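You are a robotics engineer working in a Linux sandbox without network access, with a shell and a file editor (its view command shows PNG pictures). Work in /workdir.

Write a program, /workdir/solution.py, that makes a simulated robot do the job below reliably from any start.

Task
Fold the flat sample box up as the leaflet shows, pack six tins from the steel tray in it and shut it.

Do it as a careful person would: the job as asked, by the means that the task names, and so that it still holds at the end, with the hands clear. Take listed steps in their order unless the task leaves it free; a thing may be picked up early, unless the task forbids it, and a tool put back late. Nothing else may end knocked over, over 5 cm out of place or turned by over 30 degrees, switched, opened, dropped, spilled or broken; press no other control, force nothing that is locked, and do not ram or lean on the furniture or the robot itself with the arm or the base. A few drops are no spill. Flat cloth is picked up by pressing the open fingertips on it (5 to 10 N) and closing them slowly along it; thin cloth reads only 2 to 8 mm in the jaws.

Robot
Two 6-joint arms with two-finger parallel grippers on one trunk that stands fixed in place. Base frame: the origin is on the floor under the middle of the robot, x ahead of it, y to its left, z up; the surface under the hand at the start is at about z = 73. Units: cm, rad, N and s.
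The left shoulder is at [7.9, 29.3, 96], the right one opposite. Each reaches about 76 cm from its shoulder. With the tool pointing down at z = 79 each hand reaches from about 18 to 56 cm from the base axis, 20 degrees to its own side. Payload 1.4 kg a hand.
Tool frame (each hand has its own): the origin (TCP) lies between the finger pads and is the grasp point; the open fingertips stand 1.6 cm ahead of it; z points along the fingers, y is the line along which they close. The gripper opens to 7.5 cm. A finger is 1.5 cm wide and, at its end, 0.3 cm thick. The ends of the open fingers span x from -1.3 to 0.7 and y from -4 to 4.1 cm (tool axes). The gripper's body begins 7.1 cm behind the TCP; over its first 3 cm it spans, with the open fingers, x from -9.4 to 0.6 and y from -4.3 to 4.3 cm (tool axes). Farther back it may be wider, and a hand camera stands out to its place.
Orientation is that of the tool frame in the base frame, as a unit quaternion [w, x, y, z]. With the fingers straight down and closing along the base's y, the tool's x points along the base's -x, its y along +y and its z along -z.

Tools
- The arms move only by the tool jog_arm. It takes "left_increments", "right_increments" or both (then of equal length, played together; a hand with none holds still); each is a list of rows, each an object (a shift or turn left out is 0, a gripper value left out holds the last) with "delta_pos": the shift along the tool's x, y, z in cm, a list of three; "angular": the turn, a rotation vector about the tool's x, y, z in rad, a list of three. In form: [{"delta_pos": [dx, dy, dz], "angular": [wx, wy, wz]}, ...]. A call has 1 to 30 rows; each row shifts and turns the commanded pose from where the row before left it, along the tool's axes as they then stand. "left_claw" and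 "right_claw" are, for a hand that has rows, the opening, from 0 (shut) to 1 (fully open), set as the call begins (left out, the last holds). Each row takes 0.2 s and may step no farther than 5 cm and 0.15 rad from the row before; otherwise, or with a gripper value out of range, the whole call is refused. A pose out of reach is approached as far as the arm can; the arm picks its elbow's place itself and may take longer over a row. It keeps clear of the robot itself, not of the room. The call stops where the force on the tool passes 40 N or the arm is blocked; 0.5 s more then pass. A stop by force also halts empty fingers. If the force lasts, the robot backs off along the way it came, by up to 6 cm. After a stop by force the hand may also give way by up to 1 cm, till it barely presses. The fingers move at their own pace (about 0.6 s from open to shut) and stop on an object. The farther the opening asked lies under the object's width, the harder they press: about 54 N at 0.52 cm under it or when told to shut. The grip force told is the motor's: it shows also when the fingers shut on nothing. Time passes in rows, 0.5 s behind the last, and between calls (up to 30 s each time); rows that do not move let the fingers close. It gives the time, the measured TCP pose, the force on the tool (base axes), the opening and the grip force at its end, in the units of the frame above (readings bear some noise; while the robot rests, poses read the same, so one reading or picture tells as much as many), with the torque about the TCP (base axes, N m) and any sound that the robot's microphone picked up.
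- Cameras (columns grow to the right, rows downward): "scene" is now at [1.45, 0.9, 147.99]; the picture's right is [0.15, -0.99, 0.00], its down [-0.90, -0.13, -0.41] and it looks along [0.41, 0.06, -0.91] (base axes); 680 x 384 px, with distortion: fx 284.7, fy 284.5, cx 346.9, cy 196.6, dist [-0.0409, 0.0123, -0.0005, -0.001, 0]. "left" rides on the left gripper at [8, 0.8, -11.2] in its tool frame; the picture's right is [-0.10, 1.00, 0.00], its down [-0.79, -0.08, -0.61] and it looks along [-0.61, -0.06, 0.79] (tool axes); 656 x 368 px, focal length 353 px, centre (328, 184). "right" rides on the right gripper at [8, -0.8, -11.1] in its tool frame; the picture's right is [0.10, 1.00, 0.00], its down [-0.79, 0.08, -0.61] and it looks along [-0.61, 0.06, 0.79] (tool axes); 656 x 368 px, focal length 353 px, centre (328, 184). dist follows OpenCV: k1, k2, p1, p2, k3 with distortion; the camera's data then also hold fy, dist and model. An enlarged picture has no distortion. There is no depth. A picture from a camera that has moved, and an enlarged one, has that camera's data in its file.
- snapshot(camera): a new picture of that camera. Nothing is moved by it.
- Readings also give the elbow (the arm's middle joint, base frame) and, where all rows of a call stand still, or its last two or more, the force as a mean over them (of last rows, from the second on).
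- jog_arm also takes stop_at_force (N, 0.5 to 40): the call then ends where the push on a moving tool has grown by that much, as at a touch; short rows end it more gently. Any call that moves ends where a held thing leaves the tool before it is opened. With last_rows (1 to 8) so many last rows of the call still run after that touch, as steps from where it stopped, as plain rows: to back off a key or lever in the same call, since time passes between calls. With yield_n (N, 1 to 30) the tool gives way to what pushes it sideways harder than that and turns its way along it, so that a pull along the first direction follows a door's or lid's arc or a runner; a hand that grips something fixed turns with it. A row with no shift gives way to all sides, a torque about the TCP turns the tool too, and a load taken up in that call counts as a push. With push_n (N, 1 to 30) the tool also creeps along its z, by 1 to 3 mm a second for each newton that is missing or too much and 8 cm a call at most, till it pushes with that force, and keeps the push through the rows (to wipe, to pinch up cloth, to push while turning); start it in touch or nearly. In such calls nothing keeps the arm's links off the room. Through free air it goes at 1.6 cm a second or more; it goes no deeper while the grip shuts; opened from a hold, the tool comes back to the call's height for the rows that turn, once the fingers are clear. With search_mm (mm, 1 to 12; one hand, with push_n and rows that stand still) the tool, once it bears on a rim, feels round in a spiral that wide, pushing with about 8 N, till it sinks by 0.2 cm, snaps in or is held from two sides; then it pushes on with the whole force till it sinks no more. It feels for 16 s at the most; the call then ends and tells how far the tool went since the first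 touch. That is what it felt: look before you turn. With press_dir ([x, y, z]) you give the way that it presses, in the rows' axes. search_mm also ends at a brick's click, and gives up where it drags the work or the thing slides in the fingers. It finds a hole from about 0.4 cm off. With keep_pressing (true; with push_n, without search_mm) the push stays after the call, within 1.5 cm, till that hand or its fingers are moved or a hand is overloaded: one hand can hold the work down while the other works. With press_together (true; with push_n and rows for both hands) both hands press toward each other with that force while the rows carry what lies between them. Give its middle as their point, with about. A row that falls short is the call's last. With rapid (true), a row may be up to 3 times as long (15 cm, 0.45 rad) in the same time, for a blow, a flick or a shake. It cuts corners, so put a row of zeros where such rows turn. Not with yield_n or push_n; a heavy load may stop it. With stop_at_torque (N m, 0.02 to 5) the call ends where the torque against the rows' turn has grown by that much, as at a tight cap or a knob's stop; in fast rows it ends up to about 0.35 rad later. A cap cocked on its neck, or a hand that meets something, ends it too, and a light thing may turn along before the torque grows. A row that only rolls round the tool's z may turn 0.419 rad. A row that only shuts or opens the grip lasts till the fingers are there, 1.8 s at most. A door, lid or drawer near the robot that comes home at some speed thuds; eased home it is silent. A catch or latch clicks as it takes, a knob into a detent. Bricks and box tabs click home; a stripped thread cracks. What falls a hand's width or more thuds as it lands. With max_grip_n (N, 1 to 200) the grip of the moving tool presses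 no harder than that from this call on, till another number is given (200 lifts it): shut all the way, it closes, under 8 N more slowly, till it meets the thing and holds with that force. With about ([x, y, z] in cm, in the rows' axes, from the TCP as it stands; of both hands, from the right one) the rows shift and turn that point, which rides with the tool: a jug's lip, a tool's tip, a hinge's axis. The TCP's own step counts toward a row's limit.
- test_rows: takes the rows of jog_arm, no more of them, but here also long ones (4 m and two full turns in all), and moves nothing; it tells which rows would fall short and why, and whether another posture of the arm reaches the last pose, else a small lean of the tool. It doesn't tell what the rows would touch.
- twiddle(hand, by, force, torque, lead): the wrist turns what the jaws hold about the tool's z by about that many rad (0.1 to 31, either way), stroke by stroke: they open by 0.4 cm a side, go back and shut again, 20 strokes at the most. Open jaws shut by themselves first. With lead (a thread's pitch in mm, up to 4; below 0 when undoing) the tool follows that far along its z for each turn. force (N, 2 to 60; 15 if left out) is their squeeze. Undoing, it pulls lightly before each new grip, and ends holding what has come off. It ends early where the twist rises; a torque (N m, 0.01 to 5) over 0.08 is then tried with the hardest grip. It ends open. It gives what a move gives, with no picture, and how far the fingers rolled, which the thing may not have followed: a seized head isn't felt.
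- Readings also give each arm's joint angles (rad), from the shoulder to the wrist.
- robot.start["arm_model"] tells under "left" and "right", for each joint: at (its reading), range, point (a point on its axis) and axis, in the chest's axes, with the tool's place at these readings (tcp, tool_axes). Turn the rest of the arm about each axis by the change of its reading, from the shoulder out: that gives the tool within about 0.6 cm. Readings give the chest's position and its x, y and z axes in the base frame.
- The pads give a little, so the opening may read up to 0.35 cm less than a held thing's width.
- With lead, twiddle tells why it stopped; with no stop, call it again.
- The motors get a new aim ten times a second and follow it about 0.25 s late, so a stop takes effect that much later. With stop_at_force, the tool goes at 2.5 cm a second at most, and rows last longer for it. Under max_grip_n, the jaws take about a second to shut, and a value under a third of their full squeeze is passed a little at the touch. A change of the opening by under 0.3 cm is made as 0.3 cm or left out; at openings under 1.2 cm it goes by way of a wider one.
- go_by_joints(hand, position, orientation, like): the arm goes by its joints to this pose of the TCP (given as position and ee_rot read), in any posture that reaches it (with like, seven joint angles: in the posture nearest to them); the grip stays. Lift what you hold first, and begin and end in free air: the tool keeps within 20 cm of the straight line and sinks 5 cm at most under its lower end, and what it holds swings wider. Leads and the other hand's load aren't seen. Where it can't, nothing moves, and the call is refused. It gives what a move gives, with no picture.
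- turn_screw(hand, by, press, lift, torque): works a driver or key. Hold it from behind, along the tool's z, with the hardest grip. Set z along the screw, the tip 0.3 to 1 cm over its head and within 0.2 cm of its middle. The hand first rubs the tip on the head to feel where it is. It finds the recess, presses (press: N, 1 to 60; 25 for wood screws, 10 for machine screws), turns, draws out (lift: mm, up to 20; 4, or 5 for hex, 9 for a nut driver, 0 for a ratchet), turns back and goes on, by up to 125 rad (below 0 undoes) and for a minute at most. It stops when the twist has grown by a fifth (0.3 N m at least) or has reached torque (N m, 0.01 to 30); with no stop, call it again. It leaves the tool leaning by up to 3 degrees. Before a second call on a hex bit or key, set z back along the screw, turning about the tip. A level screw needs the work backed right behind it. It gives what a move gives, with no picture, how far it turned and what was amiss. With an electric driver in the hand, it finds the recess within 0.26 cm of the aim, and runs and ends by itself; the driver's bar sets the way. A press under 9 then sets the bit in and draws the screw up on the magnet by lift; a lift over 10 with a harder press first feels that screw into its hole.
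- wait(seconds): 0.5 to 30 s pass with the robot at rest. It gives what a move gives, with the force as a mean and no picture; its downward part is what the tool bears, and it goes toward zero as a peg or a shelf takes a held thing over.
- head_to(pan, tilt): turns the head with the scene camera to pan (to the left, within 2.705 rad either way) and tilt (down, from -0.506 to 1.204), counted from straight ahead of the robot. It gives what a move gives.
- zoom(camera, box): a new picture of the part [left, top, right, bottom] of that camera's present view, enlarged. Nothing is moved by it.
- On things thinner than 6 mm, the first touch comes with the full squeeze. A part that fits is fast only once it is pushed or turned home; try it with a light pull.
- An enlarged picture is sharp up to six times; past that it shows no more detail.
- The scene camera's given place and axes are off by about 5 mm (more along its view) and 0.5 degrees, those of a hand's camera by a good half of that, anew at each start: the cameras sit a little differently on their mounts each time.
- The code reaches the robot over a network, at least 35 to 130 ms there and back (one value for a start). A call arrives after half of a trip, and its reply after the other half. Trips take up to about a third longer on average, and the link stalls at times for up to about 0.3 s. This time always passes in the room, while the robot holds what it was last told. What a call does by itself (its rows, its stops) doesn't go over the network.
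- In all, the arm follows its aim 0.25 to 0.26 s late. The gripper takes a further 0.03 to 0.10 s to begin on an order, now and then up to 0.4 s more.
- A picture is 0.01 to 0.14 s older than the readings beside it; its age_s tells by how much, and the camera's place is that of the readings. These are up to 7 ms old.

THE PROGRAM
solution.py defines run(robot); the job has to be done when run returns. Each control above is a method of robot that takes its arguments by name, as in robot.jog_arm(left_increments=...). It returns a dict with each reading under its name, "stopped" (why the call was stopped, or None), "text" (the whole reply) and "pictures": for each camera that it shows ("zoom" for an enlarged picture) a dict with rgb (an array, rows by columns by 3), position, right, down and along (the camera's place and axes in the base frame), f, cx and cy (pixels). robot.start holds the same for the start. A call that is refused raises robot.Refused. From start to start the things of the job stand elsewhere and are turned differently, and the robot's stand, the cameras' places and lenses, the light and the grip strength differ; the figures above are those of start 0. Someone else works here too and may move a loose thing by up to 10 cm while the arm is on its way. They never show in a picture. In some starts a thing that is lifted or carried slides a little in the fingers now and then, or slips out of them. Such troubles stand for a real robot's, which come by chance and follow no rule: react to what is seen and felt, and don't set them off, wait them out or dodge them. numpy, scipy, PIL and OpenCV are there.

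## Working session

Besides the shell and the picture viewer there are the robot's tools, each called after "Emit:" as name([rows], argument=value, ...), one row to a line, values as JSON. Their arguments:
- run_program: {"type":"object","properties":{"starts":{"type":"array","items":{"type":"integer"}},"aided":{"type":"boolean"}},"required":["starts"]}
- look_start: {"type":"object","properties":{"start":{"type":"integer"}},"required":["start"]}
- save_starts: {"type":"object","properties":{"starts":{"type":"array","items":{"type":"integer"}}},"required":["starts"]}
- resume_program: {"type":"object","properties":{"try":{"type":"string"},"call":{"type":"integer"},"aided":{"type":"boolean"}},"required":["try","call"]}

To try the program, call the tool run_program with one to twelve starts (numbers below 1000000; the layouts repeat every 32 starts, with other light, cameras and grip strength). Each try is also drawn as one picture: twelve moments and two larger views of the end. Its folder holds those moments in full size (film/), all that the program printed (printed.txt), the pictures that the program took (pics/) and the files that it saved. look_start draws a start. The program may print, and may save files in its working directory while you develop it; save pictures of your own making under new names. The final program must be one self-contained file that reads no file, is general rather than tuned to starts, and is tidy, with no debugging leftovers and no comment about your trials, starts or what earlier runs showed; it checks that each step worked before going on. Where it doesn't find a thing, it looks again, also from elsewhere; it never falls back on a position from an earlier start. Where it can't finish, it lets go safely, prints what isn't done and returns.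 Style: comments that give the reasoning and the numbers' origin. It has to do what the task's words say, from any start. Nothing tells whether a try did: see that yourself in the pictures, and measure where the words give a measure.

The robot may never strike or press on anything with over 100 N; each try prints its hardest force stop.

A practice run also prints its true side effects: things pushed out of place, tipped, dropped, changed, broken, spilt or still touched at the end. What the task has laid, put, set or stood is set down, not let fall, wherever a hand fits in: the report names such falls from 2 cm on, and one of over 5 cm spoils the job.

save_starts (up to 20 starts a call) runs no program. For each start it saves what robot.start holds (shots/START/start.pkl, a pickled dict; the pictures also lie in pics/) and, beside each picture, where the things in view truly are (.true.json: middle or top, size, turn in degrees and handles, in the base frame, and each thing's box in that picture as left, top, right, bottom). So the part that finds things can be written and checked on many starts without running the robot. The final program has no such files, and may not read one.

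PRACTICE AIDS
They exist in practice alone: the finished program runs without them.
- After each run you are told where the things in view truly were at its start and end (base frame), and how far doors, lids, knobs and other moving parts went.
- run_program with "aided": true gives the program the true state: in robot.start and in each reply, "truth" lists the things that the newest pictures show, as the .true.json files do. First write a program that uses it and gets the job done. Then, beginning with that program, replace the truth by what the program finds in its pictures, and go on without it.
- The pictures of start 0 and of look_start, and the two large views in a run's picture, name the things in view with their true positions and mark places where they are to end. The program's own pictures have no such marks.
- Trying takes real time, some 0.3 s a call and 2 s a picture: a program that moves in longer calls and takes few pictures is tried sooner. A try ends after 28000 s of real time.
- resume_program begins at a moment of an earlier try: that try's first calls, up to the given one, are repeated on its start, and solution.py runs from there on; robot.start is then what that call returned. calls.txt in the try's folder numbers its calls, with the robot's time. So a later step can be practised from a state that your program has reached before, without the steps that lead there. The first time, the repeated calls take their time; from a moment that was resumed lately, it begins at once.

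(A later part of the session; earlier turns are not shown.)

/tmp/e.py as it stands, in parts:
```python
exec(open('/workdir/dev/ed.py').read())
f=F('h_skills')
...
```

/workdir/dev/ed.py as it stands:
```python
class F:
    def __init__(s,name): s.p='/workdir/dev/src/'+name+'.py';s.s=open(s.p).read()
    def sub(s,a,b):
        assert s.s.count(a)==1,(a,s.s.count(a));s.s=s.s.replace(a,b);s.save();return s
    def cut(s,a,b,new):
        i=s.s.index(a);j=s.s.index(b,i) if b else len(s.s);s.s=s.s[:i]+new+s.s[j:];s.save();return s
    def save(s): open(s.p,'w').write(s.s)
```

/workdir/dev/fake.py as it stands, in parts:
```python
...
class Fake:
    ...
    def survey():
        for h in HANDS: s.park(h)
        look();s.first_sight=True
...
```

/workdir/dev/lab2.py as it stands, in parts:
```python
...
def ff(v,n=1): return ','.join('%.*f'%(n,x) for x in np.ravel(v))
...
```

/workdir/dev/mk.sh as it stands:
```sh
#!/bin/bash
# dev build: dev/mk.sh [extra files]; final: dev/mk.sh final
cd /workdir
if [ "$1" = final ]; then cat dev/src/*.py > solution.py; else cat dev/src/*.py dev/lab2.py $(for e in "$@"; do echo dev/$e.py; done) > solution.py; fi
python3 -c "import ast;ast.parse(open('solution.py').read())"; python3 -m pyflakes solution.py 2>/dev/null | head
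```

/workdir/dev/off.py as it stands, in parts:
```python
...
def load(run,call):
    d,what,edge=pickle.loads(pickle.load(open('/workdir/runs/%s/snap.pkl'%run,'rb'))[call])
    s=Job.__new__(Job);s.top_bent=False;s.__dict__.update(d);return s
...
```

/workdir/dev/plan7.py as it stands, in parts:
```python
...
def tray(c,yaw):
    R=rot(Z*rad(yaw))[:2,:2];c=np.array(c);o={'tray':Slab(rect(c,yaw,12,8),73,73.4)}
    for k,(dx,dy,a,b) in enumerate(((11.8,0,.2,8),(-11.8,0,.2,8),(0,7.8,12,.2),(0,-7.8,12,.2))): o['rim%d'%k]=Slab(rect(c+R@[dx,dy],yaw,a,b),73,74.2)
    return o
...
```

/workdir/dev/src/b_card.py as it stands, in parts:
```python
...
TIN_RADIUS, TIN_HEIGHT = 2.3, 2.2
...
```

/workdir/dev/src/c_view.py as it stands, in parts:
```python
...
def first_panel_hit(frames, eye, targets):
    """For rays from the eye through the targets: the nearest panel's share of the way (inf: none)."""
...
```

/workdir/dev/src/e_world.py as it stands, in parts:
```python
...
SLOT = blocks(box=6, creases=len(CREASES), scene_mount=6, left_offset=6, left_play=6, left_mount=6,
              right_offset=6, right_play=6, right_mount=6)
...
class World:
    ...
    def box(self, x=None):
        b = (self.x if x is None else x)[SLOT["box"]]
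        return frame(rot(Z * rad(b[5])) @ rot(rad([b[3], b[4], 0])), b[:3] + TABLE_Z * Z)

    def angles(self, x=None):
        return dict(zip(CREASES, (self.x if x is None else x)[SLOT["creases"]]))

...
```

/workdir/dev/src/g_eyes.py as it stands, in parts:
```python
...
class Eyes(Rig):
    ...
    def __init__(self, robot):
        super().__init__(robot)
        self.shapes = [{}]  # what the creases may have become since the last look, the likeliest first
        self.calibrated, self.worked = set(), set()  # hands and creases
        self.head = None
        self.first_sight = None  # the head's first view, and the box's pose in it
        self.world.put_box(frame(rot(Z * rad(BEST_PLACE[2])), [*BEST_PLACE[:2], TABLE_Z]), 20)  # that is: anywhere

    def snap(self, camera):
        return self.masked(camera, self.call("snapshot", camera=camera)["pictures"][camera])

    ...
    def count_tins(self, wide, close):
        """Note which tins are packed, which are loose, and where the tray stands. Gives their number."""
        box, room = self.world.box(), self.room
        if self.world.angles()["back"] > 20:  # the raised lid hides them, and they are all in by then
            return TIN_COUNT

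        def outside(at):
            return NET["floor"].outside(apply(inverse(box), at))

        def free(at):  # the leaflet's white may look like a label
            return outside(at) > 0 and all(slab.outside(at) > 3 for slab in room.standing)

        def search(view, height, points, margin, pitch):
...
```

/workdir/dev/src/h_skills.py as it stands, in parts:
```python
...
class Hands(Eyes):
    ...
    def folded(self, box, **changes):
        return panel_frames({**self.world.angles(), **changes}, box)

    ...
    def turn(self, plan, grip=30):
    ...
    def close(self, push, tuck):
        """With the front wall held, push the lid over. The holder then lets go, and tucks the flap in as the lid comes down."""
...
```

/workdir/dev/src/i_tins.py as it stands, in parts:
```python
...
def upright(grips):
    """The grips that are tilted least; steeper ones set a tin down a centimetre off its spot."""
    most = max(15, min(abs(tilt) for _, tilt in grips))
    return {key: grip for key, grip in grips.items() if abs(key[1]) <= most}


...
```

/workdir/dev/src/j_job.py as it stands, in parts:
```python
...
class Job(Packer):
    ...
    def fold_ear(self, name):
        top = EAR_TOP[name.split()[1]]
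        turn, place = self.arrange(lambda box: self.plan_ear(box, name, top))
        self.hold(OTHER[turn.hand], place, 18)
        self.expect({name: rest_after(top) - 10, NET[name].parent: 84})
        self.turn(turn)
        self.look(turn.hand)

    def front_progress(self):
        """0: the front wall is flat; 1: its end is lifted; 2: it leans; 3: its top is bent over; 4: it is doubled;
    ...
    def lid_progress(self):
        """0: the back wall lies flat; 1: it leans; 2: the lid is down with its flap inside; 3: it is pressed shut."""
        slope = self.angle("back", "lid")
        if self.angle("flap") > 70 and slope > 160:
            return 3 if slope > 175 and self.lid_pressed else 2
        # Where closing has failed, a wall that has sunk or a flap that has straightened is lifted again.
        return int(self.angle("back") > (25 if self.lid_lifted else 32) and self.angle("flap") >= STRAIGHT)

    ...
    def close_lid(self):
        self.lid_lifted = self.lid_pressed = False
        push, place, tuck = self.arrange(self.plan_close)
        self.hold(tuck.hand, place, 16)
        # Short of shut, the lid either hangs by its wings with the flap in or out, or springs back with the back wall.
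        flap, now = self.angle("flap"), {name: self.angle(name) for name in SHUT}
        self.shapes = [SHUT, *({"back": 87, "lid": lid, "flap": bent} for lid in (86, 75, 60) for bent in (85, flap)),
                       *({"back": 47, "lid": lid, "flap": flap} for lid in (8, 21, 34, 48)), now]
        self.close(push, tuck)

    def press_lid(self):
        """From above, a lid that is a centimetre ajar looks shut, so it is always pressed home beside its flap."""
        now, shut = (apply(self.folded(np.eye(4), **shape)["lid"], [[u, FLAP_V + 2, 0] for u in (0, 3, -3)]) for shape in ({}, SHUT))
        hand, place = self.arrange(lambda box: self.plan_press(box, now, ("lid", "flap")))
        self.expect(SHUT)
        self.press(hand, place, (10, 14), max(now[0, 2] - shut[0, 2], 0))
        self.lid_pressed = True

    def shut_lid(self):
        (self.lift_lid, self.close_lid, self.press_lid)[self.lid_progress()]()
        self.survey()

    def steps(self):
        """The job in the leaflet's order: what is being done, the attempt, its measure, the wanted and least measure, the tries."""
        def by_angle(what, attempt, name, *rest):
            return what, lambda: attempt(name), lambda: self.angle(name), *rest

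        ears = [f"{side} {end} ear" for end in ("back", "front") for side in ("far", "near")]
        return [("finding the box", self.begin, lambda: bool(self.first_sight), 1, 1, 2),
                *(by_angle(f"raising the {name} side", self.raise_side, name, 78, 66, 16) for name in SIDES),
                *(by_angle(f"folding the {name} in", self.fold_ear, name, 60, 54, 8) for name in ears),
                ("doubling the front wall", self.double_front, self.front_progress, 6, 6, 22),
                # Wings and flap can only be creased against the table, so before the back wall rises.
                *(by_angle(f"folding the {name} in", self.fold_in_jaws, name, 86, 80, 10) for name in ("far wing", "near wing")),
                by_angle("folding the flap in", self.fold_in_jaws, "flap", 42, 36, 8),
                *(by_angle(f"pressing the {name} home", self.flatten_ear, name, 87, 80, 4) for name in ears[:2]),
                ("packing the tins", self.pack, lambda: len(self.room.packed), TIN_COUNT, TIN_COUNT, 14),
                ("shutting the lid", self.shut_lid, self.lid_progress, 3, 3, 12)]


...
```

```bash
cd /workdir; cat dev/src/b_card.py; sed -n 1,200p dev/src/e_zroom.py
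```

```text
# ---------------------------------------------------------------- the card
# Box frame: the origin is under the middle of the floor panel, v (its y) runs
# toward the front wall, u (its x) toward the "far" side, z up. The net was
# measured in rectified, enlarged pictures of the flat box (cm).
CARD = 0.3
SIDE_U, SIDE_TOP = 9.65, 14.62
EAR_V, WALL_V = 7.33, 7.66
RIM_V, INNER_V, INNER_END = 12.56, 13.24, 17.9
WING_U, FLAP_V, FLAP_END = 9.21, -26.9, -31.1
TIN_RADIUS, TIN_HEIGHT = 2.3, 2.2


class Slab:
    """A convex outline between two heights."""

    def __init__(self, outline, low, high):
        self.outline, self.low, self.high = np.array(outline, float), low, high
        self.ends = np.roll(self.outline, -1, axis=0)
        along = unit(self.ends - self.outline)
        area = np.sum(self.outline[:, 0] * self.ends[:, 1] - self.outline[:, 1] * self.ends[:, 0])
        self.normals = np.sign(area) * np.column_stack([along[:, 1], -along[:, 0]])
        self.offsets = np.sum(self.outline * self.normals, 1)

    def outside(self, points):
        """How far points lie outside the outline."""
        return (points[..., :2] @ self.normals.T - self.offsets).max(-1)

    def distance(self, points):
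        side, over = self.outside(points), np.maximum(self.low - points[..., 2], points[..., 2] - self.high)
        return np.where((side > 0) & (over > 0), np.hypot(side, over), np.maximum(side, over))


class Drum(Slab):
    """The body of a tin that stands upright."""

    def __init__(self, middle):
        self.middle, self.low, self.high = middle, middle[2] - TIN_HEIGHT / 2, middle[2] + TIN_HEIGHT / 2

    def outside(self, points):
        return np.linalg.norm(points[..., :2] - self.middle[:2], axis=-1) - TIN_RADIUS

    def corners(self):
        return np.array([self.middle + rot(Z * angle) @ [TIN_RADIUS + 0.2, 0, z * TIN_HEIGHT / 2]
                         for angle in rad(np.arange(0, 360, 30)) for z in (1, -1)])


class Panel(Slab):
    """A rigid piece of the net, hinged to its parent along a crease."""

    def __init__(self, parent, pivot, outward, outline, creases):
        super().__init__(outline, 0, CARD)
        self.parent = parent
        self.pivot = np.array([*pivot, CARD / 2])
        self.outward = np.array([*outward, 0.0])
        self.axis = np.cross(self.outward, Z)  # a positive turn lifts the panel
        self.cuts = [cut for i, cut in enumerate(zip(self.outline, self.ends, self.normals)) if i not in creases]


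def build_net():
    def band(w0, v0, w1, v1):
        return [(w0, v0), (w1, v1), (-w1, v1), (-w0, v0)]

    net = {"floor": Panel(None, (0, 0), (1, 0), band(SIDE_U, -WALL_V, SIDE_U, WALL_V), (0, 1, 2, 3))}
    net["front"] = Panel("floor", (0, WALL_V), (0, 1), band(9.87, WALL_V, 9.87, RIM_V), (1, 3))
    net["rim"] = Panel("front", (0, RIM_V), (0, 1), band(9.45, RIM_V, 9.4, INNER_V), (1, 3))
    net["inner"] = Panel("rim", (0, INNER_V), (0, 1), band(9.4, INNER_V, 9.08, INNER_END), (1, 3))
    net["back"] = Panel("floor", (0, -WALL_V), (0, -1), band(9.72, -WALL_V, 9.72, -RIM_V), (1, 3))
    net["lid"] = Panel("back", (0, -RIM_V), (0, -1), band(9.3, -RIM_V, 9.3, FLAP_V), (0, 1, 2, 3))
    net["flap"] = Panel("lid", (0, FLAP_V), (0, -1), band(8.7, FLAP_V, 7.72, FLAP_END), (3,))
    wing = [(WING_U, -13.35), (10.1, -13.55), (10.7, -13.95), (11.8, -15.05), (12.6, -16.3),
            (13.35, -17.8), (13.35, -24.75), (WING_U, -26.45)]
    for name, s in (("far", 1), ("near", -1)):
        side = [(SIDE_U, -EAR_V), (SIDE_TOP, -EAR_V), (SIDE_TOP, EAR_V), (SIDE_U, EAR_V)]
        net[name] = Panel("floor", (s * SIDE_U, 0), (s, 0), np.multiply(side, (s, 1)), (0, 2, 3))
        ear = [(10.05, EAR_V), (14.43, EAR_V), (14.43, 11.15), (13.4, 13.15), (10.05, 13.15)]
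        for end, e in (("front", 1), ("back", -1)):
            net[f"{name} {end} ear"] = Panel(name, (0, e * EAR_V), (0, e), np.multiply(ear, (s, e)), (0,))
        net[f"{name} wing"] = Panel("lid", (s * WING_U, 0), (s, 0), np.multiply(wing, (s, 1)), (7,))
    # The inner wall's free edge carries two tabs, and the floor two slots for them.
    for a, b, v in ((-9.08, -7.3, INNER_END), (-6.9, -3.8, 18.2), (-3.4, 3.4, INNER_END),
                    (3.8, 6.9, 18.2), (7.3, 9.08, INNER_END)):
        net["inner"].cuts.append((np.array([a, v]), np.array([b, v]), np.array([0.0, 1.0])))
    for s in (1, -1):
        for v, n in ((6.7, 1.0), (7.2, -1.0)):
            net["floor"].cuts.append((np.array([s * 3.7, v]), np.array([s * 7.0, v]), np.array([0.0, n])))
    return net


NET = build_net()
CREASES = [name for name in NET if name != "floor"]


def panel_frames(angles, base=np.eye(4)):
    """For each panel, the motion that takes it from the flat net to its place."""
    frames = {"floor": base}
    for name in CREASES:
        panel = NET[name]
        frames[name] = frames[panel.parent] @ turn_about(panel.pivot, rad(angles.get(name, 0.0)) * panel.axis)
    return frames


def cut_samples(pitch=0.5):
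    """Points on the cut edges, on both faces: panel, place, outward direction, face's normal."""
    rows = []
    for k, panel in enumerate(NET.values()):
        for a, b, n in panel.cuts:
            count = max(1, int(np.linalg.norm(b - a) / pitch))
            for t in (np.arange(count) + 0.5) / count:
                for z, face in ((CARD, 1), (0, -1)):
                    rows.append([k, *(a + t * (b - a)), z, *n, 0, 0, 0, face])
    # Once the front wall stands, its foot shows from outside as clearly as a cut does.
    rows = np.array(rows + [[list(NET).index("front"), u, WALL_V, 0, *-Y, *-Z] for u in np.arange(-9, 9.1, pitch)])
    return rows[:, 0].astype(int), rows[:, 1:4], rows[:, 4:7], rows[:, 7:10]


CUT_PANEL, CUT_POINT, CUT_OUT, CUT_FACE = cut_samples()


# ---------------------------------------------------------------- keeping clear
def finger_section(z):
    """A finger's slanted edge (x) and its thickness at this z."""
    zs, slanted, _, thick = np.array(FINGER[::-1]).T
    return np.interp(z, zs, slanted), np.interp(z, zs, thick)


def build_balls():
    """Balls that cover the hand: x, y, z, radius, room to keep, and which jaw carries them (or 0)."""
    balls = []
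    for z in (1.45, 0.9, 0.3, -0.4, -1.2, -2.1, -3.1, -4.3, -5.6):
        slanted, thick = finger_section(z)
        radius = thick / 2
        for x in np.linspace(slanted + radius, 0.7 - radius, 2 + int((0.7 - slanted) / max(1.0, thick))):
            balls += [(x, side * radius, z, radius, 0.25 + 0.05 * (1.6 - z), side) for side in (1, -1)]
    balls += [(x, y, -8.3, 1.9, 0.8, 0) for x in (-7.6, -5.3, -3.1, -0.9) for y in (-3, 0, 3)]
    balls += [(-4.4, 0, -12.5, 3.4, 1.2, 0), (-4.4, 0, -16.6, 4.3, 1.5, 0), (8.1, 0, -12.4, 3.5, 1.2, 0),
              (1, 0, -13.5, 1.7, 1.2, 0), (4, 0, -13.5, 1.7, 1.2, 0)]
    return np.array(balls)


HAND_BALLS = build_balls()
LINK_RADII = np.array([6, 6, 6, 6.5, 5.5, 5, 5, 5, 5])
RADII = np.r_[HAND_BALLS[:, 3], LINK_RADII]
KEEP = np.r_[HAND_BALLS[:, 4], np.full(len(LINK_RADII), 1.5)]
ON_FINGER = np.r_[HAND_BALLS[:, 5] != 0, np.zeros(len(LINK_RADII), bool)]
AT_TIP = np.r_[HAND_BALLS[:, 2] > 0, np.zeros(len(LINK_RADII), bool)]
ON_HAND = np.arange(len(RADII)) < len(HAND_BALLS)
# The robot stops its arms well short of each other and of its body; test_rows tells by how much.
APART = RADII + np.r_[np.where(HAND_BALLS[:-5, 5] != 0, 1.25, 1.5), 1.25, 3.5, 1, 1, 1, np.full(len(LINK_RADII), 2.1)]
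BULKY = (RADII > 0.7) | (np.r_[HAND_BALLS[:, 2], LINK_RADII * 0] > 1)
PLATE_FRONT, PLATE_TOP = 16.5, 91  # of the plate that carries the arms
BODY_MARGIN = 1.7  # by the readings, and beyond the room that the hand keeps from all else
ROBOT_BODY = [Slab([(-20, -52), (PLATE_FRONT, -52), (PLATE_FRONT, 52), (-20, 52)], 82.5, PLATE_TOP),
              Slab([(-8, -8), (8, -8), (8, 8), (-8, 8)], 0, 160)]  # the trunk and the head's mast


def arm_balls(hand, poses, q, opening):
    """The centres of the balls that cover hand and arm, for any number of poses."""
    local = HAND_BALLS[:, :3] + np.outer(HAND_BALLS[:, 5], Y) * opening / 2
    on_hand = np.einsum("...ij,nj->...ni", poses[..., :3, :3], local) + poses[..., None, :3, 3]
    out = np.stack([np.cos(q[..., 0]), SIGN[hand] * np.sin(q[..., 0]), 0 * q[..., 0]], -1)
    shoulder = arm_base(hand) + SHOULDER_OUT * out + SHOULDER_Z * Z
    lean, slope = q[..., 1:2], q[..., 1:2] + q[..., 2:3] - FOREARM_BEND
    elbow = shoulder + UPPER_ARM * (np.sin(lean) * out + np.cos(lean) * Z)
    wrist = elbow + FOREARM * (np.sin(slope) * out + np.cos(slope) * Z)
    links = [shoulder + t * (elbow - shoulder) for t in (0.25, 0.5, 0.75, 1)] + [elbow + t * (wrist - elbow) for t in np.linspace(0.2, 1, 5)]
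    return np.concatenate([on_hand, np.stack(links, -2)], -2)


class Stage:
    """One moment of a move: the jaws' opening, the panels' places, what the fingers may touch, and the other arm's balls."""

    def __init__(self, opening, frames, touched=(), other=None):
        self.opening, self.frames, self.touched, self.other = opening, frames, touched, other


BEST_PLACE = (41, -21, 6)  # x, y and yaw at which the arms' kinematics allow every step


class Room:
    """The table's front edge and the things that stand about."""

    def __init__(self):
        self.put_edge(0)
        self.offsets = dict.fromkeys(HANDS, np.zeros(6))  # of the arms' joints
        self.astray = dict.fromkeys(HANDS, np.zeros(3))  # by how much the robot misplaces each hand over the box
        self.leniency = 0.0  # how much of the room to keep from the card and the table's edge is waived
        self.tray, self.tray_parts, self.standing = None, [], []
        self.loose = []  # the middles of the tins that are yet to be packed
        self.packed = []  # and of those that are, in the box frame

    def put_edge(self, edge):
        self.edge, self.table = edge, Slab([(edge, -150), (200, -150), (200, 150), (edge, 150)], 0, TABLE_Z)

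    def put_tray(self, pose):
        """The tray measures 24 by 16 cm, and its rim is 1.2 cm high."""
        def slab(x, y, height):
            return Slab(apply(pose, box_corners(x, y, (0,))[[0, 1, 3, 2]])[:, :2], TABLE_Z, TABLE_Z + height)

        self.tray, self.tray_parts = pose, [slab((-12, 12), (-8, 8), TRAY_FLOOR)]
        for s in (1, -1):
            self.tray_parts += [slab((11.6 * s, 12 * s), (-8, 8), 1.2), slab((-12, 12), (7.6 * s, 8 * s), 1.2)]

    def obstacles(self):
        return [*self.standing, *self.tray_parts, *map(Drum, self.loose)]

    def margin(self, frames):
        """By how much the box would lie safely on the table like this, and clear of the other things."""
        outline = place_cuts(frames, np.arange(0, len(CUT_PANEL), 4))[0]
        floor = apply(frames["floor"], [[0, 0, 0], [0, -6, 0]])  # the lid draws the weight 6 cm back
        edge = self.edge - 2 * self.leniency
        return min(floor[0, 0] - edge - 6, floor[1, 0] - edge - 3, *(slab.distance(outline).min() for slab in self.obstacles()))

    def places(self, yaws):
        """Poses for the box on the table, beginning with those where both hands reach it best. Farther out they come sparser."""
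        grid = np.array(list(product(np.arange(30.5, 51, 1.5), np.arange(-33, 4, 1.5), yaws)))
        away = np.linalg.norm((grid - BEST_PLACE) / [2, 2.5, 9], axis=1)
        away += 1.5 * np.maximum(away - 2, 0) * np.any((grid[:, :2] - grid[0, :2]) % 3, axis=1)
        return [frame(rot(Z * rad(yaw)), [x, y, TABLE_Z]) for x, y, yaw in grid[np.argsort(away)]]

    def reach(self, hand, poses):
        return arm_angles(hand, poses, self.offsets[hand])

    def clearance(self, hand, poses, q, stage):
        """The least room to spare round the arm at each of these poses, in cm."""
        balls = arm_balls(hand, poses, q, stage.opening)
        gaps = np.where(ON_FINGER & ("table" in stage.touched), 9, self.table.distance(balls))
        for slab in self.obstacles():
            gaps = np.minimum(gaps, slab.distance(balls))
        for middle in self.packed:
            gap = Drum(apply(stage.frames["floor"], middle)).distance(balls)
            gaps = np.minimum(gaps, np.where(AT_TIP & ("tin" in stage.touched), 9, gap))
        for slab, (shift, margin) in product(ROBOT_BODY, ((0, 0.5), (self.astray[hand], BODY_MARGIN))):
            gaps = np.minimum(gaps, np.where(ON_HAND, slab.distance(balls + shift) - margin, 99))
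        for name, panel in NET.items():
            gap = panel.distance(apply(inverse(stage.frames[name]), balls)) + self.leniency
            gaps = np.minimum(gaps, np.where(ON_FINGER & (name in stage.touched), 9, gap))
        return np.minimum((gaps - RADII - KEEP).min(1), self.apart(hand, balls, stage.other, BULKY))

    def apart(self, hand, balls, other, counted):
        """The room to spare from the other arm. Truly, the arms may be a little closer than the robot lets them seem."""
        least = np.full(len(balls), np.inf)
        if other is not None and len(balls):
            theirs = other.reshape(-1, len(RADII), 3)[:, counted]
            for shift, slack in ((0, 1.0), (self.astray[hand] - self.astray[OTHER[hand]], 0)):
                gaps = cdist(balls[:, counted].reshape(-1, 3) + shift, theirs.reshape(-1, 3)) - np.tile(APART[counted], len(theirs))
                least = np.minimum(least, (gaps.min(1).reshape(len(balls), -1) - APART[counted]).min(1) + slack)
        return least

    def spare(self, hand, poses, stages):
        """For each candidate's poses (one per stage): the least room to spare, in cm.

        A twentieth of a radian to a joint's limit counts as a centimetre.
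        """
        q, room = self.reach(hand, poses)
        steady = np.abs(np.diff(q, axis=1)).max((1, 2), initial=0) < 2.5
        spare = np.where(steady, 20 * room.min(1) - 1, -9.0)
        for k, stage in enumerate(stages):
            if stage.other is not None:  # a quick test with the biggest balls rules most out
                spare = np.minimum(spare, self.apart(hand, arm_balls(hand, poses[:, k], q[:, k], stage.opening), stage.other, RADII > 3))
        for k, stage in enumerate(stages):
            live = np.flatnonzero(spare > 0)
            spare[live] = np.minimum(spare[live], self.clearance(hand, poses[live, k], q[live, k], stage))
        return spare


def leanings(tilts, bearings=12, rolls=12):
    """Tool orientations: each tilt from straight down, toward every bearing, at every roll."""
    down = np.diag([-1.0, 1, -1])
    return np.array([rot(rad(tilt) * np.array([np.cos(b), np.sin(b), 0])) @ rot(Z * roll) @ down
                     for tilt in tilts for b in np.linspace(0, 2 * np.pi, bearings if tilt else 1, endpoint=False)
                     for roll in np.linspace(0, 2 * np.pi, rolls, endpoint=False)])


def slant(turns):
    return np.arccos(-turns[..., 2, 2].clip(-1, 1))


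def frames_of(turns, places):
    poses = np.zeros(np.broadcast_shapes(turns.shape[:-2], np.shape(places)[:-1]) + (4, 4))
    poses[..., :3, :3], poses[..., :3, 3], poses[..., 3, 3] = turns, places, 1
    return poses


def finger_edges(opening, sides=(1, -1)):
    """Points along the four long edges of the fingers, in the tool frame."""
    z = np.arange(1.6, -6.2, -0.25)
    slanted, thick = finger_section(z)
    return np.vstack([np.column_stack([x, side * (opening / 2 + y), z])
                      for side in sides for x in (slanted, 0 * z + 0.7) for y in (0 * z, thick)])


def touching(turns, place, name, point, face, opening=0.0, sides=(1, -1)):
    """Tool poses with the fingertips at a point of a panel, drawn back till they just touch it.

    Place is the panel's frame, and face is 1 for its upper face and -1 for its underside.
    Also gives how far up the finger the touch may come, if angles are off by 5 degrees.
    """
    tip = np.array([0, np.mean(sides) * (opening / 2 + 0.14), TIP])
    local = finger_edges(opening, sides) - tip
    edges = local @ np.swapaxes(place[:3, :3].T @ turns, 1, 2) + [*point, 0]
    depths = np.where(NET[name].outside(edges) < 0, -face * edges[..., 2], -9)
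    up = -local[(depths - 0.09 * local[:, 2]).argmax(1), 2]
    seat = np.array([*point, CARD * (face > 0)]) + np.outer(face * np.maximum(depths.max(1), 0), Z)
    return frames_of(turns, apply(place, seat) - turns @ tip), up
```

```bash
cd /workdir; grep -n "def first_panel_hit" -A22 dev/src/c_view.py; ls runs | grep -E "^07[34]"; cat > dev/t2.py <<'E'
exec(open('/workdir/dev/off.py').read())
for run in sys.argv[1:]:
    try:
        S=pickle.load(open('/workdir/runs/%s/snap.pkl'%run,'rb'))
        k=[k for k in S if pickle.loads(S[k])[1].startswith('packing')][0]
    except Exception as e: print(run,'none');continue
    s=load(run,k);box=s.world.box()
    eye=np.array([1.45,0.9,148])
    out=[]
    for back in (38,45):
        fr=s.folded(box,back=back,lid=0,flap=45)
        h=[]
        for t in s.room.loose:
            ring=t+TIN_HEIGHT/2*Z+np.array([[np.cos(a),np.sin(a),0] for a in np.arange(0,6.28,0.5)])*2.3
            h.append(int(np.sum(first_panel_hit(fr,eye,ring)<1)))
        out.append(h)
    print(run,ff(s.world.x[SLOT['box']][[0,1,5]],0),'tray',ff(s.room.tray[:2,3],0),out)
E
python3 dev/t2.py $(ls runs | grep -E "^07[34]")
```

```text
71:def first_panel_hit(frames, eye, targets):
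72-    """For rays from the eye through the targets: the nearest panel's share of the way (inf: none)."""
73-    nearest = np.full(len(targets), np.inf)
74-    for name, panel in NET.items():
75-        back = inverse(frames[name])
76-        start, rays = apply(back, eye), (targets - eye) @ back[:3, :3].T
77-        face = CARD if start[2] > CARD / 2 else 0.0
78-        share = (face - start[2]) / np.where(np.abs(rays[:, 2]) < 1e-9, 1e-9, rays[:, 2])
79-        hit = (share > 0) & (panel.outside(start + share[:, None] * rays) < 0)
80-        nearest = np.where(hit, np.minimum(nearest, share), nearest)
81-    return nearest
82-
83-
84-def place_cuts(frames, index):
85-    stack = np.array([frames[name] for name in NET])[CUT_PANEL[index]]
86-    turn = stack[:, :3, :3]
87-    return [np.einsum("nij,nj->ni", turn, CUT_POINT[index]) + stack[:, :3, 3],
88-            np.einsum("nij,nj->ni", turn, CUT_OUT[index]), np.einsum("nij,nj->ni", turn, CUT_FACE[index])]
89-
90-
91-def visible_cuts(view, pose, frames):
92-    """The cut edges at which this view should show green turning into something else.
93-
073_start65
073_start68
073_start71
073_start73
073_start76
073_start80
073_start83
073_start85
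073_start90
073_start91
073_start94
073_start95
074_start100
074_start103
074_start109
074_start110
074_start112
074_start116
074_start117
074_start122
074_start123
074_start126
074_start127
074_start98
073_start65 41,-21,4 tray 45,26 [[0, 0, 0, 0, 0, 0], [0, 0, 0, 0, 0, 0]]
073_start68 43,-20,5 tray 48,17 [[0, 0, 0, 0, 0, 0], [0, 0, 0, 0, 0, 0]]
073_start71 42,-22,5 tray 53,16 [[0, 0, 0, 0, 0, 0], [0, 0, 0, 0, 0, 0]]
073_start73 40,-21,7 tray 43,20 [[0, 0, 0, 0, 0, 0], [0, 0, 0, 0, 0, 0]]
073_start76 38,-23,1 tray 51,15 [[0, 0, 0, 0, 0, 0], [0, 0, 0, 0, 0, 0]]
073_start80 none
073_start83 41,-22,3 tray 55,19 [[0, 0, 0, 0, 0, 0], [0, 0, 0, 0, 0, 0]]
073_start85 40,-23,1 tray 34,16 [[0, 0, 0, 0, 0, 0], [0, 0, 0, 0, 0, 0]]
073_start90 41,-21,5 tray 57,9 [[0, 0, 0, 0, 0, 0], [0, 0, 0, 0, 0, 0]]
073_start91 44,-21,3 tray 58,12 [[0, 0, 0, 0, 0, 0], [0, 0, 0, 0, 0, 0]]
073_start94 39,-26,-6 tray 37,2 [[0, 0, 0, 0, 0, 0], [0, 0, 0, 0, 0, 0]]
073_start95 41,-24,4 tray 57,21 [[0, 0, 0, 0, 0, 0], [0, 0, 0, 0, 0, 0]]
074_start100 43,-21,5 tray 48,18 [[0, 0, 0, 0, 0, 0], [0, 0, 0, 0, 0, 0]]
074_start103 43,-21,6 tray 53,16 [[0, 0, 0, 0, 0, 0], [0, 0, 0, 0, 0, 0]]
074_start109 41,-21,5 tray 45,11 [[0, 0, 0, 0, 0, 0], [0, 0, 0, 0, 0, 0]]
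074_start110 40,-22,1 tray 53,23 [[0, 0, 0, 0, 0, 0], [0, 0, 0, 0, 0, 0]]
074_start112 41,-24,3 tray 42,29 [[0, 0, 0, 0, 0, 0], [0, 0, 0, 0, 0, 0]]
074_start116 43,-22,5 tray 56,21 [[0, 0, 0, 0, 0, 0], [0, 0, 0, 0, 0, 0]]
074_start117 40,-23,4 tray 33,16 [[0, 0, 0, 0, 0, 0], [0, 0, 0, 0, 0, 0]]
074_start122 41,-21,1 tray 57,8 [[0, 0, 0, 0, 0, 0], [0, 0, 0, 0, 0, 0]]
074_start123 44,-21,6 tray 58,12 [[0, 0, 0, 0, 0, 0], [0, 0, 0, 0, 0, 0]]
074_start126 40,-19,2 tray 37,2 [[0, 0, 0, 0, 0, 0], [0, 0, 0, 0, 0, 0]]
074_start127 40,-20,5 tray 57,21 [[0, 0, 0, 0, 0, 0], [0, 0, 0, 0, 0, 0]]
074_start98 39,-24,3 tray 44,30 [[0, 0, 0, 0, 0, 0], [0, 0, 0, 0, 0, 0]]
```

```bash
cd /workdir; cat > dev/t.py <<'E'
exec(open('/workdir/dev/ed.py').read())
g=F('g_eyes')
g.sub('''        if self.world.angles()["back"] > 20:  # the raised lid hides them, and they are all in by then
''','''        if self.shutting:  # the lid hides them, and they are all in by then
''')
g.sub('''        self.first_sight = None  # the head's first view, and the box's pose in it
''','''        self.first_sight = None  # the head's first view, and the box's pose in it
        self.shutting = False  # whether shutting the lid has begun
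''')
j=F('j_job')
j.sub('''        self.turn(turn)
        self.lid_lifted = True
''','''        self.turn(turn)
        self.lid_lifted = True
        self.survey()
''')
j.sub('''        self.close(push, tuck)
''','''        self.close(push, tuck)
        self.survey()
''')
j.sub('''        self.lid_pressed = True

    def shut_lid(self):
        (self.lift_lid, self.close_lid, self.press_lid)[self.lid_progress()]()
        self.survey()
''','''        self.lid_pressed = True
        self.survey()

    def shut_lid(self):
        self.shutting = True
        (self.lift_lid, self.close_lid, self.press_lid)[self.lid_progress()]()
''')
j.sub('''                ("packing the tins",''','''                # Nothing locks the back wall till the lid is in, so it leans back again once it has been upright.
                ("raising the back wall", self.lift_lid, self.lid_progress, 1, 1, 6),
                ("packing the tins",''')
E
python3 dev/t.py; dev/mk.sh; cat dev/lab2.py | head -120; cat dev/fake.py | head -40
```

```text
import pickle,time,base64,zlib,traceback
np.set_printoptions(precision=2,suppress=True,linewidth=250)
SHORT={'right side':'near','left side':'far','right front ear':'near front ear','right back ear':'near back ear','left front ear':'far front ear','left back ear':'far back ear','front wall':'front','wall top':'rim','inner wall':'inner','back wall':'back','lid':'lid','lid flap':'flap','right lid wing':'near wing','left lid wing':'far wing'}
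LOG=open('log.txt','w');NC=[0];SNAP={};LOOKS=[];TRUTH={};T0=time.time();STEP=[0]
def log(*a): print(NC[0],*a,file=LOG,flush=True)
def ff(v,n=1): return ','.join('%.*f'%(n,x) for x in np.ravel(v))
def sh(k): return k.replace(' front ear','F').replace(' back ear','B').replace(' wing','W')
def wrap(cls,name):
    def deco(f):
        old=getattr(cls,name);setattr(cls,name,lambda s,*a,**k:f(old,s,*a,**k))
    return deco
def state(s): return {k:v for k,v in s.__dict__.items() if k not in('robot','last','first_sight') and not callable(v)}
@wrap(Rig,'call')
def _(old,s,name,**kw):
    try: r=old(s,name,**kw)
    finally: NC[0]+=1
    if r.get('truth') and r.get('pictures'):
        tr=r['truth'];TRUTH['a']={SHORT.get(t['name'][16:],t['name']):t['now'] for t in tr if 'now' in t}
        for t in tr:
            if t['name']=='flat sample box': TRUTH['b']=[*t['centre'][:2],(t['yaw']+360)%360-180]
    ex=[l for l in r['text'].split('\n') if l and not l.startswith(('left_','right_','chest','head','t:')) and 'allow a turn' not in l and 'so far' not in l]
    if ex and (name=='jog_arm' or 'heard' in r['text']): log('TEXT',ex)
    return r
@wrap(Rig,'play')
def _(old,s,paths,speed,*a,**kw):
    try: return old(s,paths,speed,*a,**kw)
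    finally:
        for h in paths:
            r=s.last;B=s.world.box();T=inverse(B)@s.world.tool(h);R=B[:3,:3]
            log(h[0],'tip',ff(apply(T,TIP*Z)),'z',ff(T[:3,2],2),'e',ff((read_pose(r,h)[:3,3]-s.aim[h][:3,3])@R),'F',ff(np.array(r[h+'_wrist_force'])@R,0),'M',ff(np.array(r[h+'_moment'])@R,2),'w',r[h+'_grip_width'],round(r[h+'_gripper_force']))
FITS=[]
@wrap(World,'fit')
def _(old,s,*a,**k):
    f=old(s,*a,**k);FITS.append(f);return f
@wrap(Eyes,'masked')
def _(old,s,camera,picture):
    LOOKS.append((NC[0],camera,{k:v for k,v in picture.items() if k!='rgb'},pickle.dumps(state(s)),dict(TRUTH)));return old(s,camera,picture)
def tell(s,tag):
    w=s.world;a=w.angles();t=TRUTH.get('a',{});f=[f for f in FITS if f.world is w] or FITS[-1:]
    rv=[g.score for g in FITS if f and g.differs(f[-1])]
    log(tag,*['%s%d/%d w%d/%d s%d%s'%('' if f.good else 'BAD ',len(f.found),len(f.expected),f.wrong,f.card,f.score,' r%d'%max(rv) if rv else '') for f in f[-1:]],'box',ff(w.x[SLOT['box']][[0,1,5]]),ff(TRUTH.get('b',[])),
        ' '.join('%s=%.0f%s'%(sh(k),a[k],'/%.0f'%t[k] if k in t else '') for k in a if abs(a[k])>1.5 or abs(t.get(k,0))>1.5));FITS.clear()
def told(name,tag):
    @wrap(Eyes,name)
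    def _(old,s,*a,**k):
        if FITS and name=='place_box': tell(s,'UNSURE')
        try: return old(s,*a,**k)
        finally:
            if FITS: tell(s,tag+' '+(a[0][0] if isinstance(a[0],str) else ''))
told('check','check');told('look','LOOK');told('place_box','SURVEY');told('calibrate','CAL')
@wrap(Eyes,'count_tins')
def _(old,s,*a):
    n=old(s,*a);r=s.room
    log('TINS',n,'edge %.1f'%r.edge,'tray',None if r.tray is None else ff([*r.tray[:2,3],deg(yaw_of(r.tray))%180],0),'stand',[ff([*k.outline.min(0),*k.outline.max(0)],0) for k in r.standing],'loose',len(r.loose),'packed',[ff(p[:2]) for p in r.packed]);return n
def say(p):
    if isinstance(p,Pinch): return '%s %s along %s flip %d skew %d back %.1f top %.0f'%(p.name,p.hand,p.along,p.flip,p.skew,p.back,p.top)
    if isinstance(p,Push): return '%s m%.1f z %s'%(p.hand,p.merit,ff(p.poses[1][:3,2]))
    if isinstance(p,np.ndarray): return 'at '+ff(p[:3,3],0)+' z '+ff(p[:3,2]) if p.ndim==2 else ff(p)
    if isinstance(p,list): return ' '.join('%s:%s'%(ff(q[0][:2],0),''.join(sorted({k[0][0] for k in q[1]}))) for q in p)
    return ' | '.join(map(say,p)) if isinstance(p,tuple) else str(p)
@wrap(Hands,'arrange')
def _(old,s,planner):
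    p=old(s,planner);log('PLAN',say(p));return p
for nm in('drag','slide'):
    @wrap(Hands,nm)
    def _(old,s,h,p,goal,nm=nm):
        log('PLAN',nm,h,say(p),'to',ff([*goal[:2,3],deg(yaw_of(goal))]));return old(s,h,p,goal)
@wrap(Packer,'take_tin')
def _(old,s,tin,h,pick):
    log('PLAN take',h,ff(tin),'z',ff(pick[:3,2],2),'y',ff(pick[:3,1],2));r=old(s,tin,h,pick);log('TAKEN',ff(r,2));return r
@wrap(Packer,'tins_near')
def _(old,s,view,middle,reach,*k):
    r=old(s,view,middle,reach,*k);log('SEEN',reach,[ff(a-middle,2) for a in r]);return r
@wrap(Packer,'set_tin')
def _(old,s,h,inside,spot,place):
    log('PLAN set',h,ff(spot),'z',ff(place[:3,2],2),'y',ff(place[:3,1],2));old(s,h,inside,spot,place);log('SET',ff(s.room.packed[-1],2))
@wrap(Job,'pursue')
def _(old,s,what,attempt,*a):
    def att():
        SNAP[NC[0]]=pickle.dumps((state(s),what,s.first_sight and s.room.edge));log('STEP',what,'t=%d real=%d'%(s.last['t'],time.time()-T0))
        if len(SNAP)%5==0: dump()
        if time.time()-T0>CAP: raise Unfinished('time cap')
        try: attempt()
        except Trouble as e: log('TROUBLE',e,[f.name for f in traceback.extract_tb(e.__traceback__) if f.name not in('_','<lambda>','att')]);raise
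    if STOP and what.startswith(STOP): raise Unfinished('stop')
    return old(s,what,att,*a)
STOP=None;CAP=3900
def dump(): pickle.dump(SNAP,open('snap.pkl','wb'));pickle.dump(LOOKS,open('looks.pkl','wb'))
for c in (World,Room,Slab,Drum): c.__module__='solmod'
import sys,types
sys.modules['solmod']=types.ModuleType('solmod');sys.modules['solmod'].__dict__.update(World=World,Room=Room,Slab=Slab,Drum=Drum)
_run=run
def run(robot):
    if 'RESUME' in globals():
        d,what,edge=pickle.loads(zlib.decompress(base64.b64decode(RESUME[1])));NC[0]=RESUME[0]
        @wrap(Job,'__init__')
        def _(old,s,robot): old(s,robot);s.__dict__.update(d);s.first_sight=True
        @wrap(Job,'steps')
        def _(old,s):
            st=old(s);s.first_sight=None;return st[[x[0] for x in st].index(what):]
        globals()['find_table_edge']=lambda *a:edge
    try: _run(robot)
    finally: log('END real=%d'%(time.time()-T0));dump()
import sys,os,pickle,glob,time,json
os.makedirs('/tmp/fk%s'%sys.argv[1],exist_ok=True);os.chdir('/tmp/fk%s'%sys.argv[1])
os.environ['OMP_NUM_THREADS']=os.environ['OPENBLAS_NUM_THREADS']='1'
exec(''.join(open(f).read() for f in sorted(glob.glob('/workdir/dev/src/*.py')))+open('/workdir/dev/lab2.py').read())
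exec(open('/workdir/dev/why.py').read())
EDGE={**dict.fromkeys((0,11,16,21,24),20),**dict.fromkeys((1,2,5,8,9,10,15,17,22,30),25),**dict.fromkeys((6,12,13,14,18,19,23,25,26,28),30),**dict.fromkeys((3,4,7,20,27,29,31),35)}
def layout(n):
    T=[t for f in glob.glob('/workdir/shots/%d/pics/*.true.json'%n) for d in [json.load(open(f))] for t in (d if isinstance(d,list) else d['things'])]
    b=[t for t in T if t['name']=='flat sample box'][0];tins=[np.array(c) for c in {tuple(t['centre']) for t in T if t['name']=='tin'}]
    tray,c=find_tray(tins);assert c==len(tins)>=3,(n,c,len(tins))
    return frame(rot(Z*rad(b['yaw']+180)),[*b['centre'][:2],73]),tray
class Fake:
    class Refused(Exception): pass
    def __init__(s,n):
        s.start=pickle.load(open('/workdir/shots/%d/start.pkl'%n,'rb'));s.r={k:v for k,v in s.start.items() if k!='pictures'};s.r['text']='';s.T={h:read_pose(s.r,h) for h in HANDS}
    def jog_arm(s,**k):
        r=s.r=dict(s.r,text='')
        for h in HANDS:
            for row in k.get(h+'_increments',[]):
                s.T[h]=s.T[h]@frame(rot(row['angular']),row['delta_pos']);r['t']+=0.2
                if arm_angles(h,s.T[h])[1]<-0.03: r['text']='out of reach';log('REACH',h,ff(arm_angles(h,s.T[h])[0],2))
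            r[h+'_position']=s.T[h][:3,3].tolist();r[h+'_ee_rot']=np.roll(Rotation.from_matrix(s.T[h][:3,:3]).as_quat(),1).tolist()
            r[h+'_joint angles']=np.insert(arm_angles(h,s.T[h])[0],2,0).tolist();r[h+'_wrist_force']=[0,0,0]
            if h+'_claw' in k: r[h+'_grip_width']=round(max(7.5*k[h+'_claw'],4.5 if h in JOB.carrying or k.get('max_grip_n')==45 else 0.27 if k.get('max_grip_n') in (25,30,200) else 0),2)
        return r
def make(n):
    global JOB
    RNG=np.random.default_rng(n+int(os.environ.get('SEED',0))*100)
    B,tray=layout(n);s=JOB=Job(Fake(n));s.world.put_box(B,0.1);s.room.put_edge(EDGE[n]+RNG.uniform(-0.5,1));s.room.put_tray(tray);s.room.loose=list(apply(tray,TRAY_SLOTS))
    x=max(EDGE[n]+35,place_cuts(panel_frames({},B),slice(None))[0][:,0].max()+1.5);s.room.standing=[Slab([(x,B[1,3]-28),(x+20,B[1,3]-38),(x+20,B[1,3]+17),(x,B[1,3]+14)],73,100)]
    for h in HANDS:
        s.room.offsets[h]=rad(RNG.normal([0,-1,1,-3,0,2*SIGN[h]],[1.2,1,1,2.2,1.5,2]));s.room.astray[h]=RNG.normal(0,[1,1.2,0.7])
    def look(h=None):
        sh_=dict(s.shapes[0])
        if 'rim' in sh_ and len(sh_)==2: r=10.5 if s.angle('rim','inner')<5 else 16.5;sh_={'rim':.78*r,'inner':.22*r}
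        for k in SIDES:
            if sh_.get(k,0)>78 and s.clicks<2 and 'front' not in sh_: sh_[k]=80
        if sh_.get('flap',0)>46 and len(sh_)==1: sh_={'flap':48}
        s.world=s.world.supposing(sh_);s.shapes=[{}]
    def survey():
```

```bash
cd /workdir; sed -n 40,80p dev/fake.py; (timeout 500 python3 dev/fake.py a 0 26 > /tmp/fa.txt 2>&1 & timeout 500 python3 dev/fake.py b 3 11 > /tmp/fb.txt 2>&1 & timeout 500 python3 dev/fake.py c 29 19 > /tmp/fc.txt 2>&1 & wait); tail -n 12 /tmp/f[abc].txt
```

```text
    def survey():
        for h in HANDS: s.park(h)
        look();s.first_sight=True
    def bear(h,pose,at,force,split=None):
        s.play({h:[s.command(h,pose,-force*Z,at)]},4);s.play({h:[s.command(h,pose)]},40);s.last[h+'_wrist_force']=[0,0,13];return pose
    s.look=look;s.survey=survey;s.check=lambda h,*a:None;s.snap=lambda h:None;s.bear_down=bear;s.note_packed=lambda v:0;s.tins_near=lambda v,m,r,*k:[m];
    def rat(*a): s.clicks+=2*(n%2)
    sq=s.squeeze
    def sq2(p): sq(p);s.clicks=2
    s.ratchet=rat;s.squeeze=sq2
    s.calibrated=set(HANDS);f=s.force;s.force=lambda h:np.array([0,0,13. if h in s.held else 0])
    return s
class Stuck(BaseException): pass
import signal
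def alarm(*a): raise Stuck('slow')
signal.signal(signal.SIGALRM,alarm)
@wrap(Hands,'arrange')
def _(old,s,planner):
    signal.alarm(int(os.environ.get('SLOW',45)))
    try: return old(s,planner)
    except Trouble as e:
        if "can't reach" in str(e): raise Stuck('unreachable')
        raise
    finally: signal.alarm(0)
if __name__=='__main__':
  for n in map(int,sys.argv[2:]):
    LOG=open('log%d.txt'%n,'w');NC[0]=0;s=make(n);t=time.time();res='OK';B=s.world.box()
    sys.stdout=LOG
    try:
        for st in s.steps(): s.pursue(*st)
        for h in HANDS: s.park(h)
    except (Unfinished,Stuck) as e: res='FAIL %s %s'%(e,st[0]);os.makedirs('/workdir/runs/fk%d'%n,exist_ok=True);pickle.dump({0:pickle.dumps((state(s),0,0))},open('/workdir/runs/fk%d/snap.pkl'%n,'wb'))
    sys.stdout=sys.__stdout__;LOG.flush();L=open('log%d.txt'%n).read().split('\n')
    print(n,'e',EDGE[n],ff([*B[:2,3],deg(yaw_of(B))],0),res,NC[0],'calls %ds'%(time.time()-t),[l.split()[2][0]+l.split()[3][0]+l.split()[-1] for l in L if 'PLAN drag' in l or 'PLAN slide' in l],sorted({l for l in L if l.startswith('While')}),flush=True)
==> /tmp/fa.txt <==
0 e 20 35,-18,17 OK 531 calls 37s ['sr38.0,-21.0,6.0', 'sl38.0,-21.0,-1.0', 'sl38.0,-21.0,6.0', 'sr39.5,-21.0,-1.0', 'sr41.0,-21.0,6.0'] []
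26 e 30 49,-25,-4 OK 538 calls 23s ['dr41.0,-24.0,-4.0', 'sr39.5,-21.0,6.0'] []

==> /tmp/fb.txt <==
3 e 35 49,-10,2 OK 576 calls 30s ['dr44.0,-21.0,2.0', 'sr42.5,-21.0,2.0', 'sr42.5,-21.0,6.0', 'sr42.5,-21.0,13.0', 'sr42.5,-21.0,6.0'] []
11 e 20 33,-8,13 OK 587 calls 43s ['dr36.5,-24.0,13.0', 'sr36.5,-21.0,6.0', 'sr36.5,-21.0,-1.0', 'sr38.0,-24.0,13.0', 'sr41.0,-22.5,-1.0', 'sr39.5,-21.0,-1.0', 'sr41.0,-21.0,6.0'] []

==> /tmp/fc.txt <==
29 e 35 52,-13,-3 OK 576 calls 31s ['dr44.0,-21.0,-3.0', 'sr42.5,-21.0,-8.0', 'sr42.5,-21.0,6.0', 'sr42.5,-22.5,13.0', 'sr42.5,-21.0,6.0'] []
19 e 30 44,-16,-27 OK 553 calls 26s ['dr42.5,-21.0,-27.0', 'sr41.0,-21.0,6.0', 'sr41.0,-22.5,6.0'] []
```

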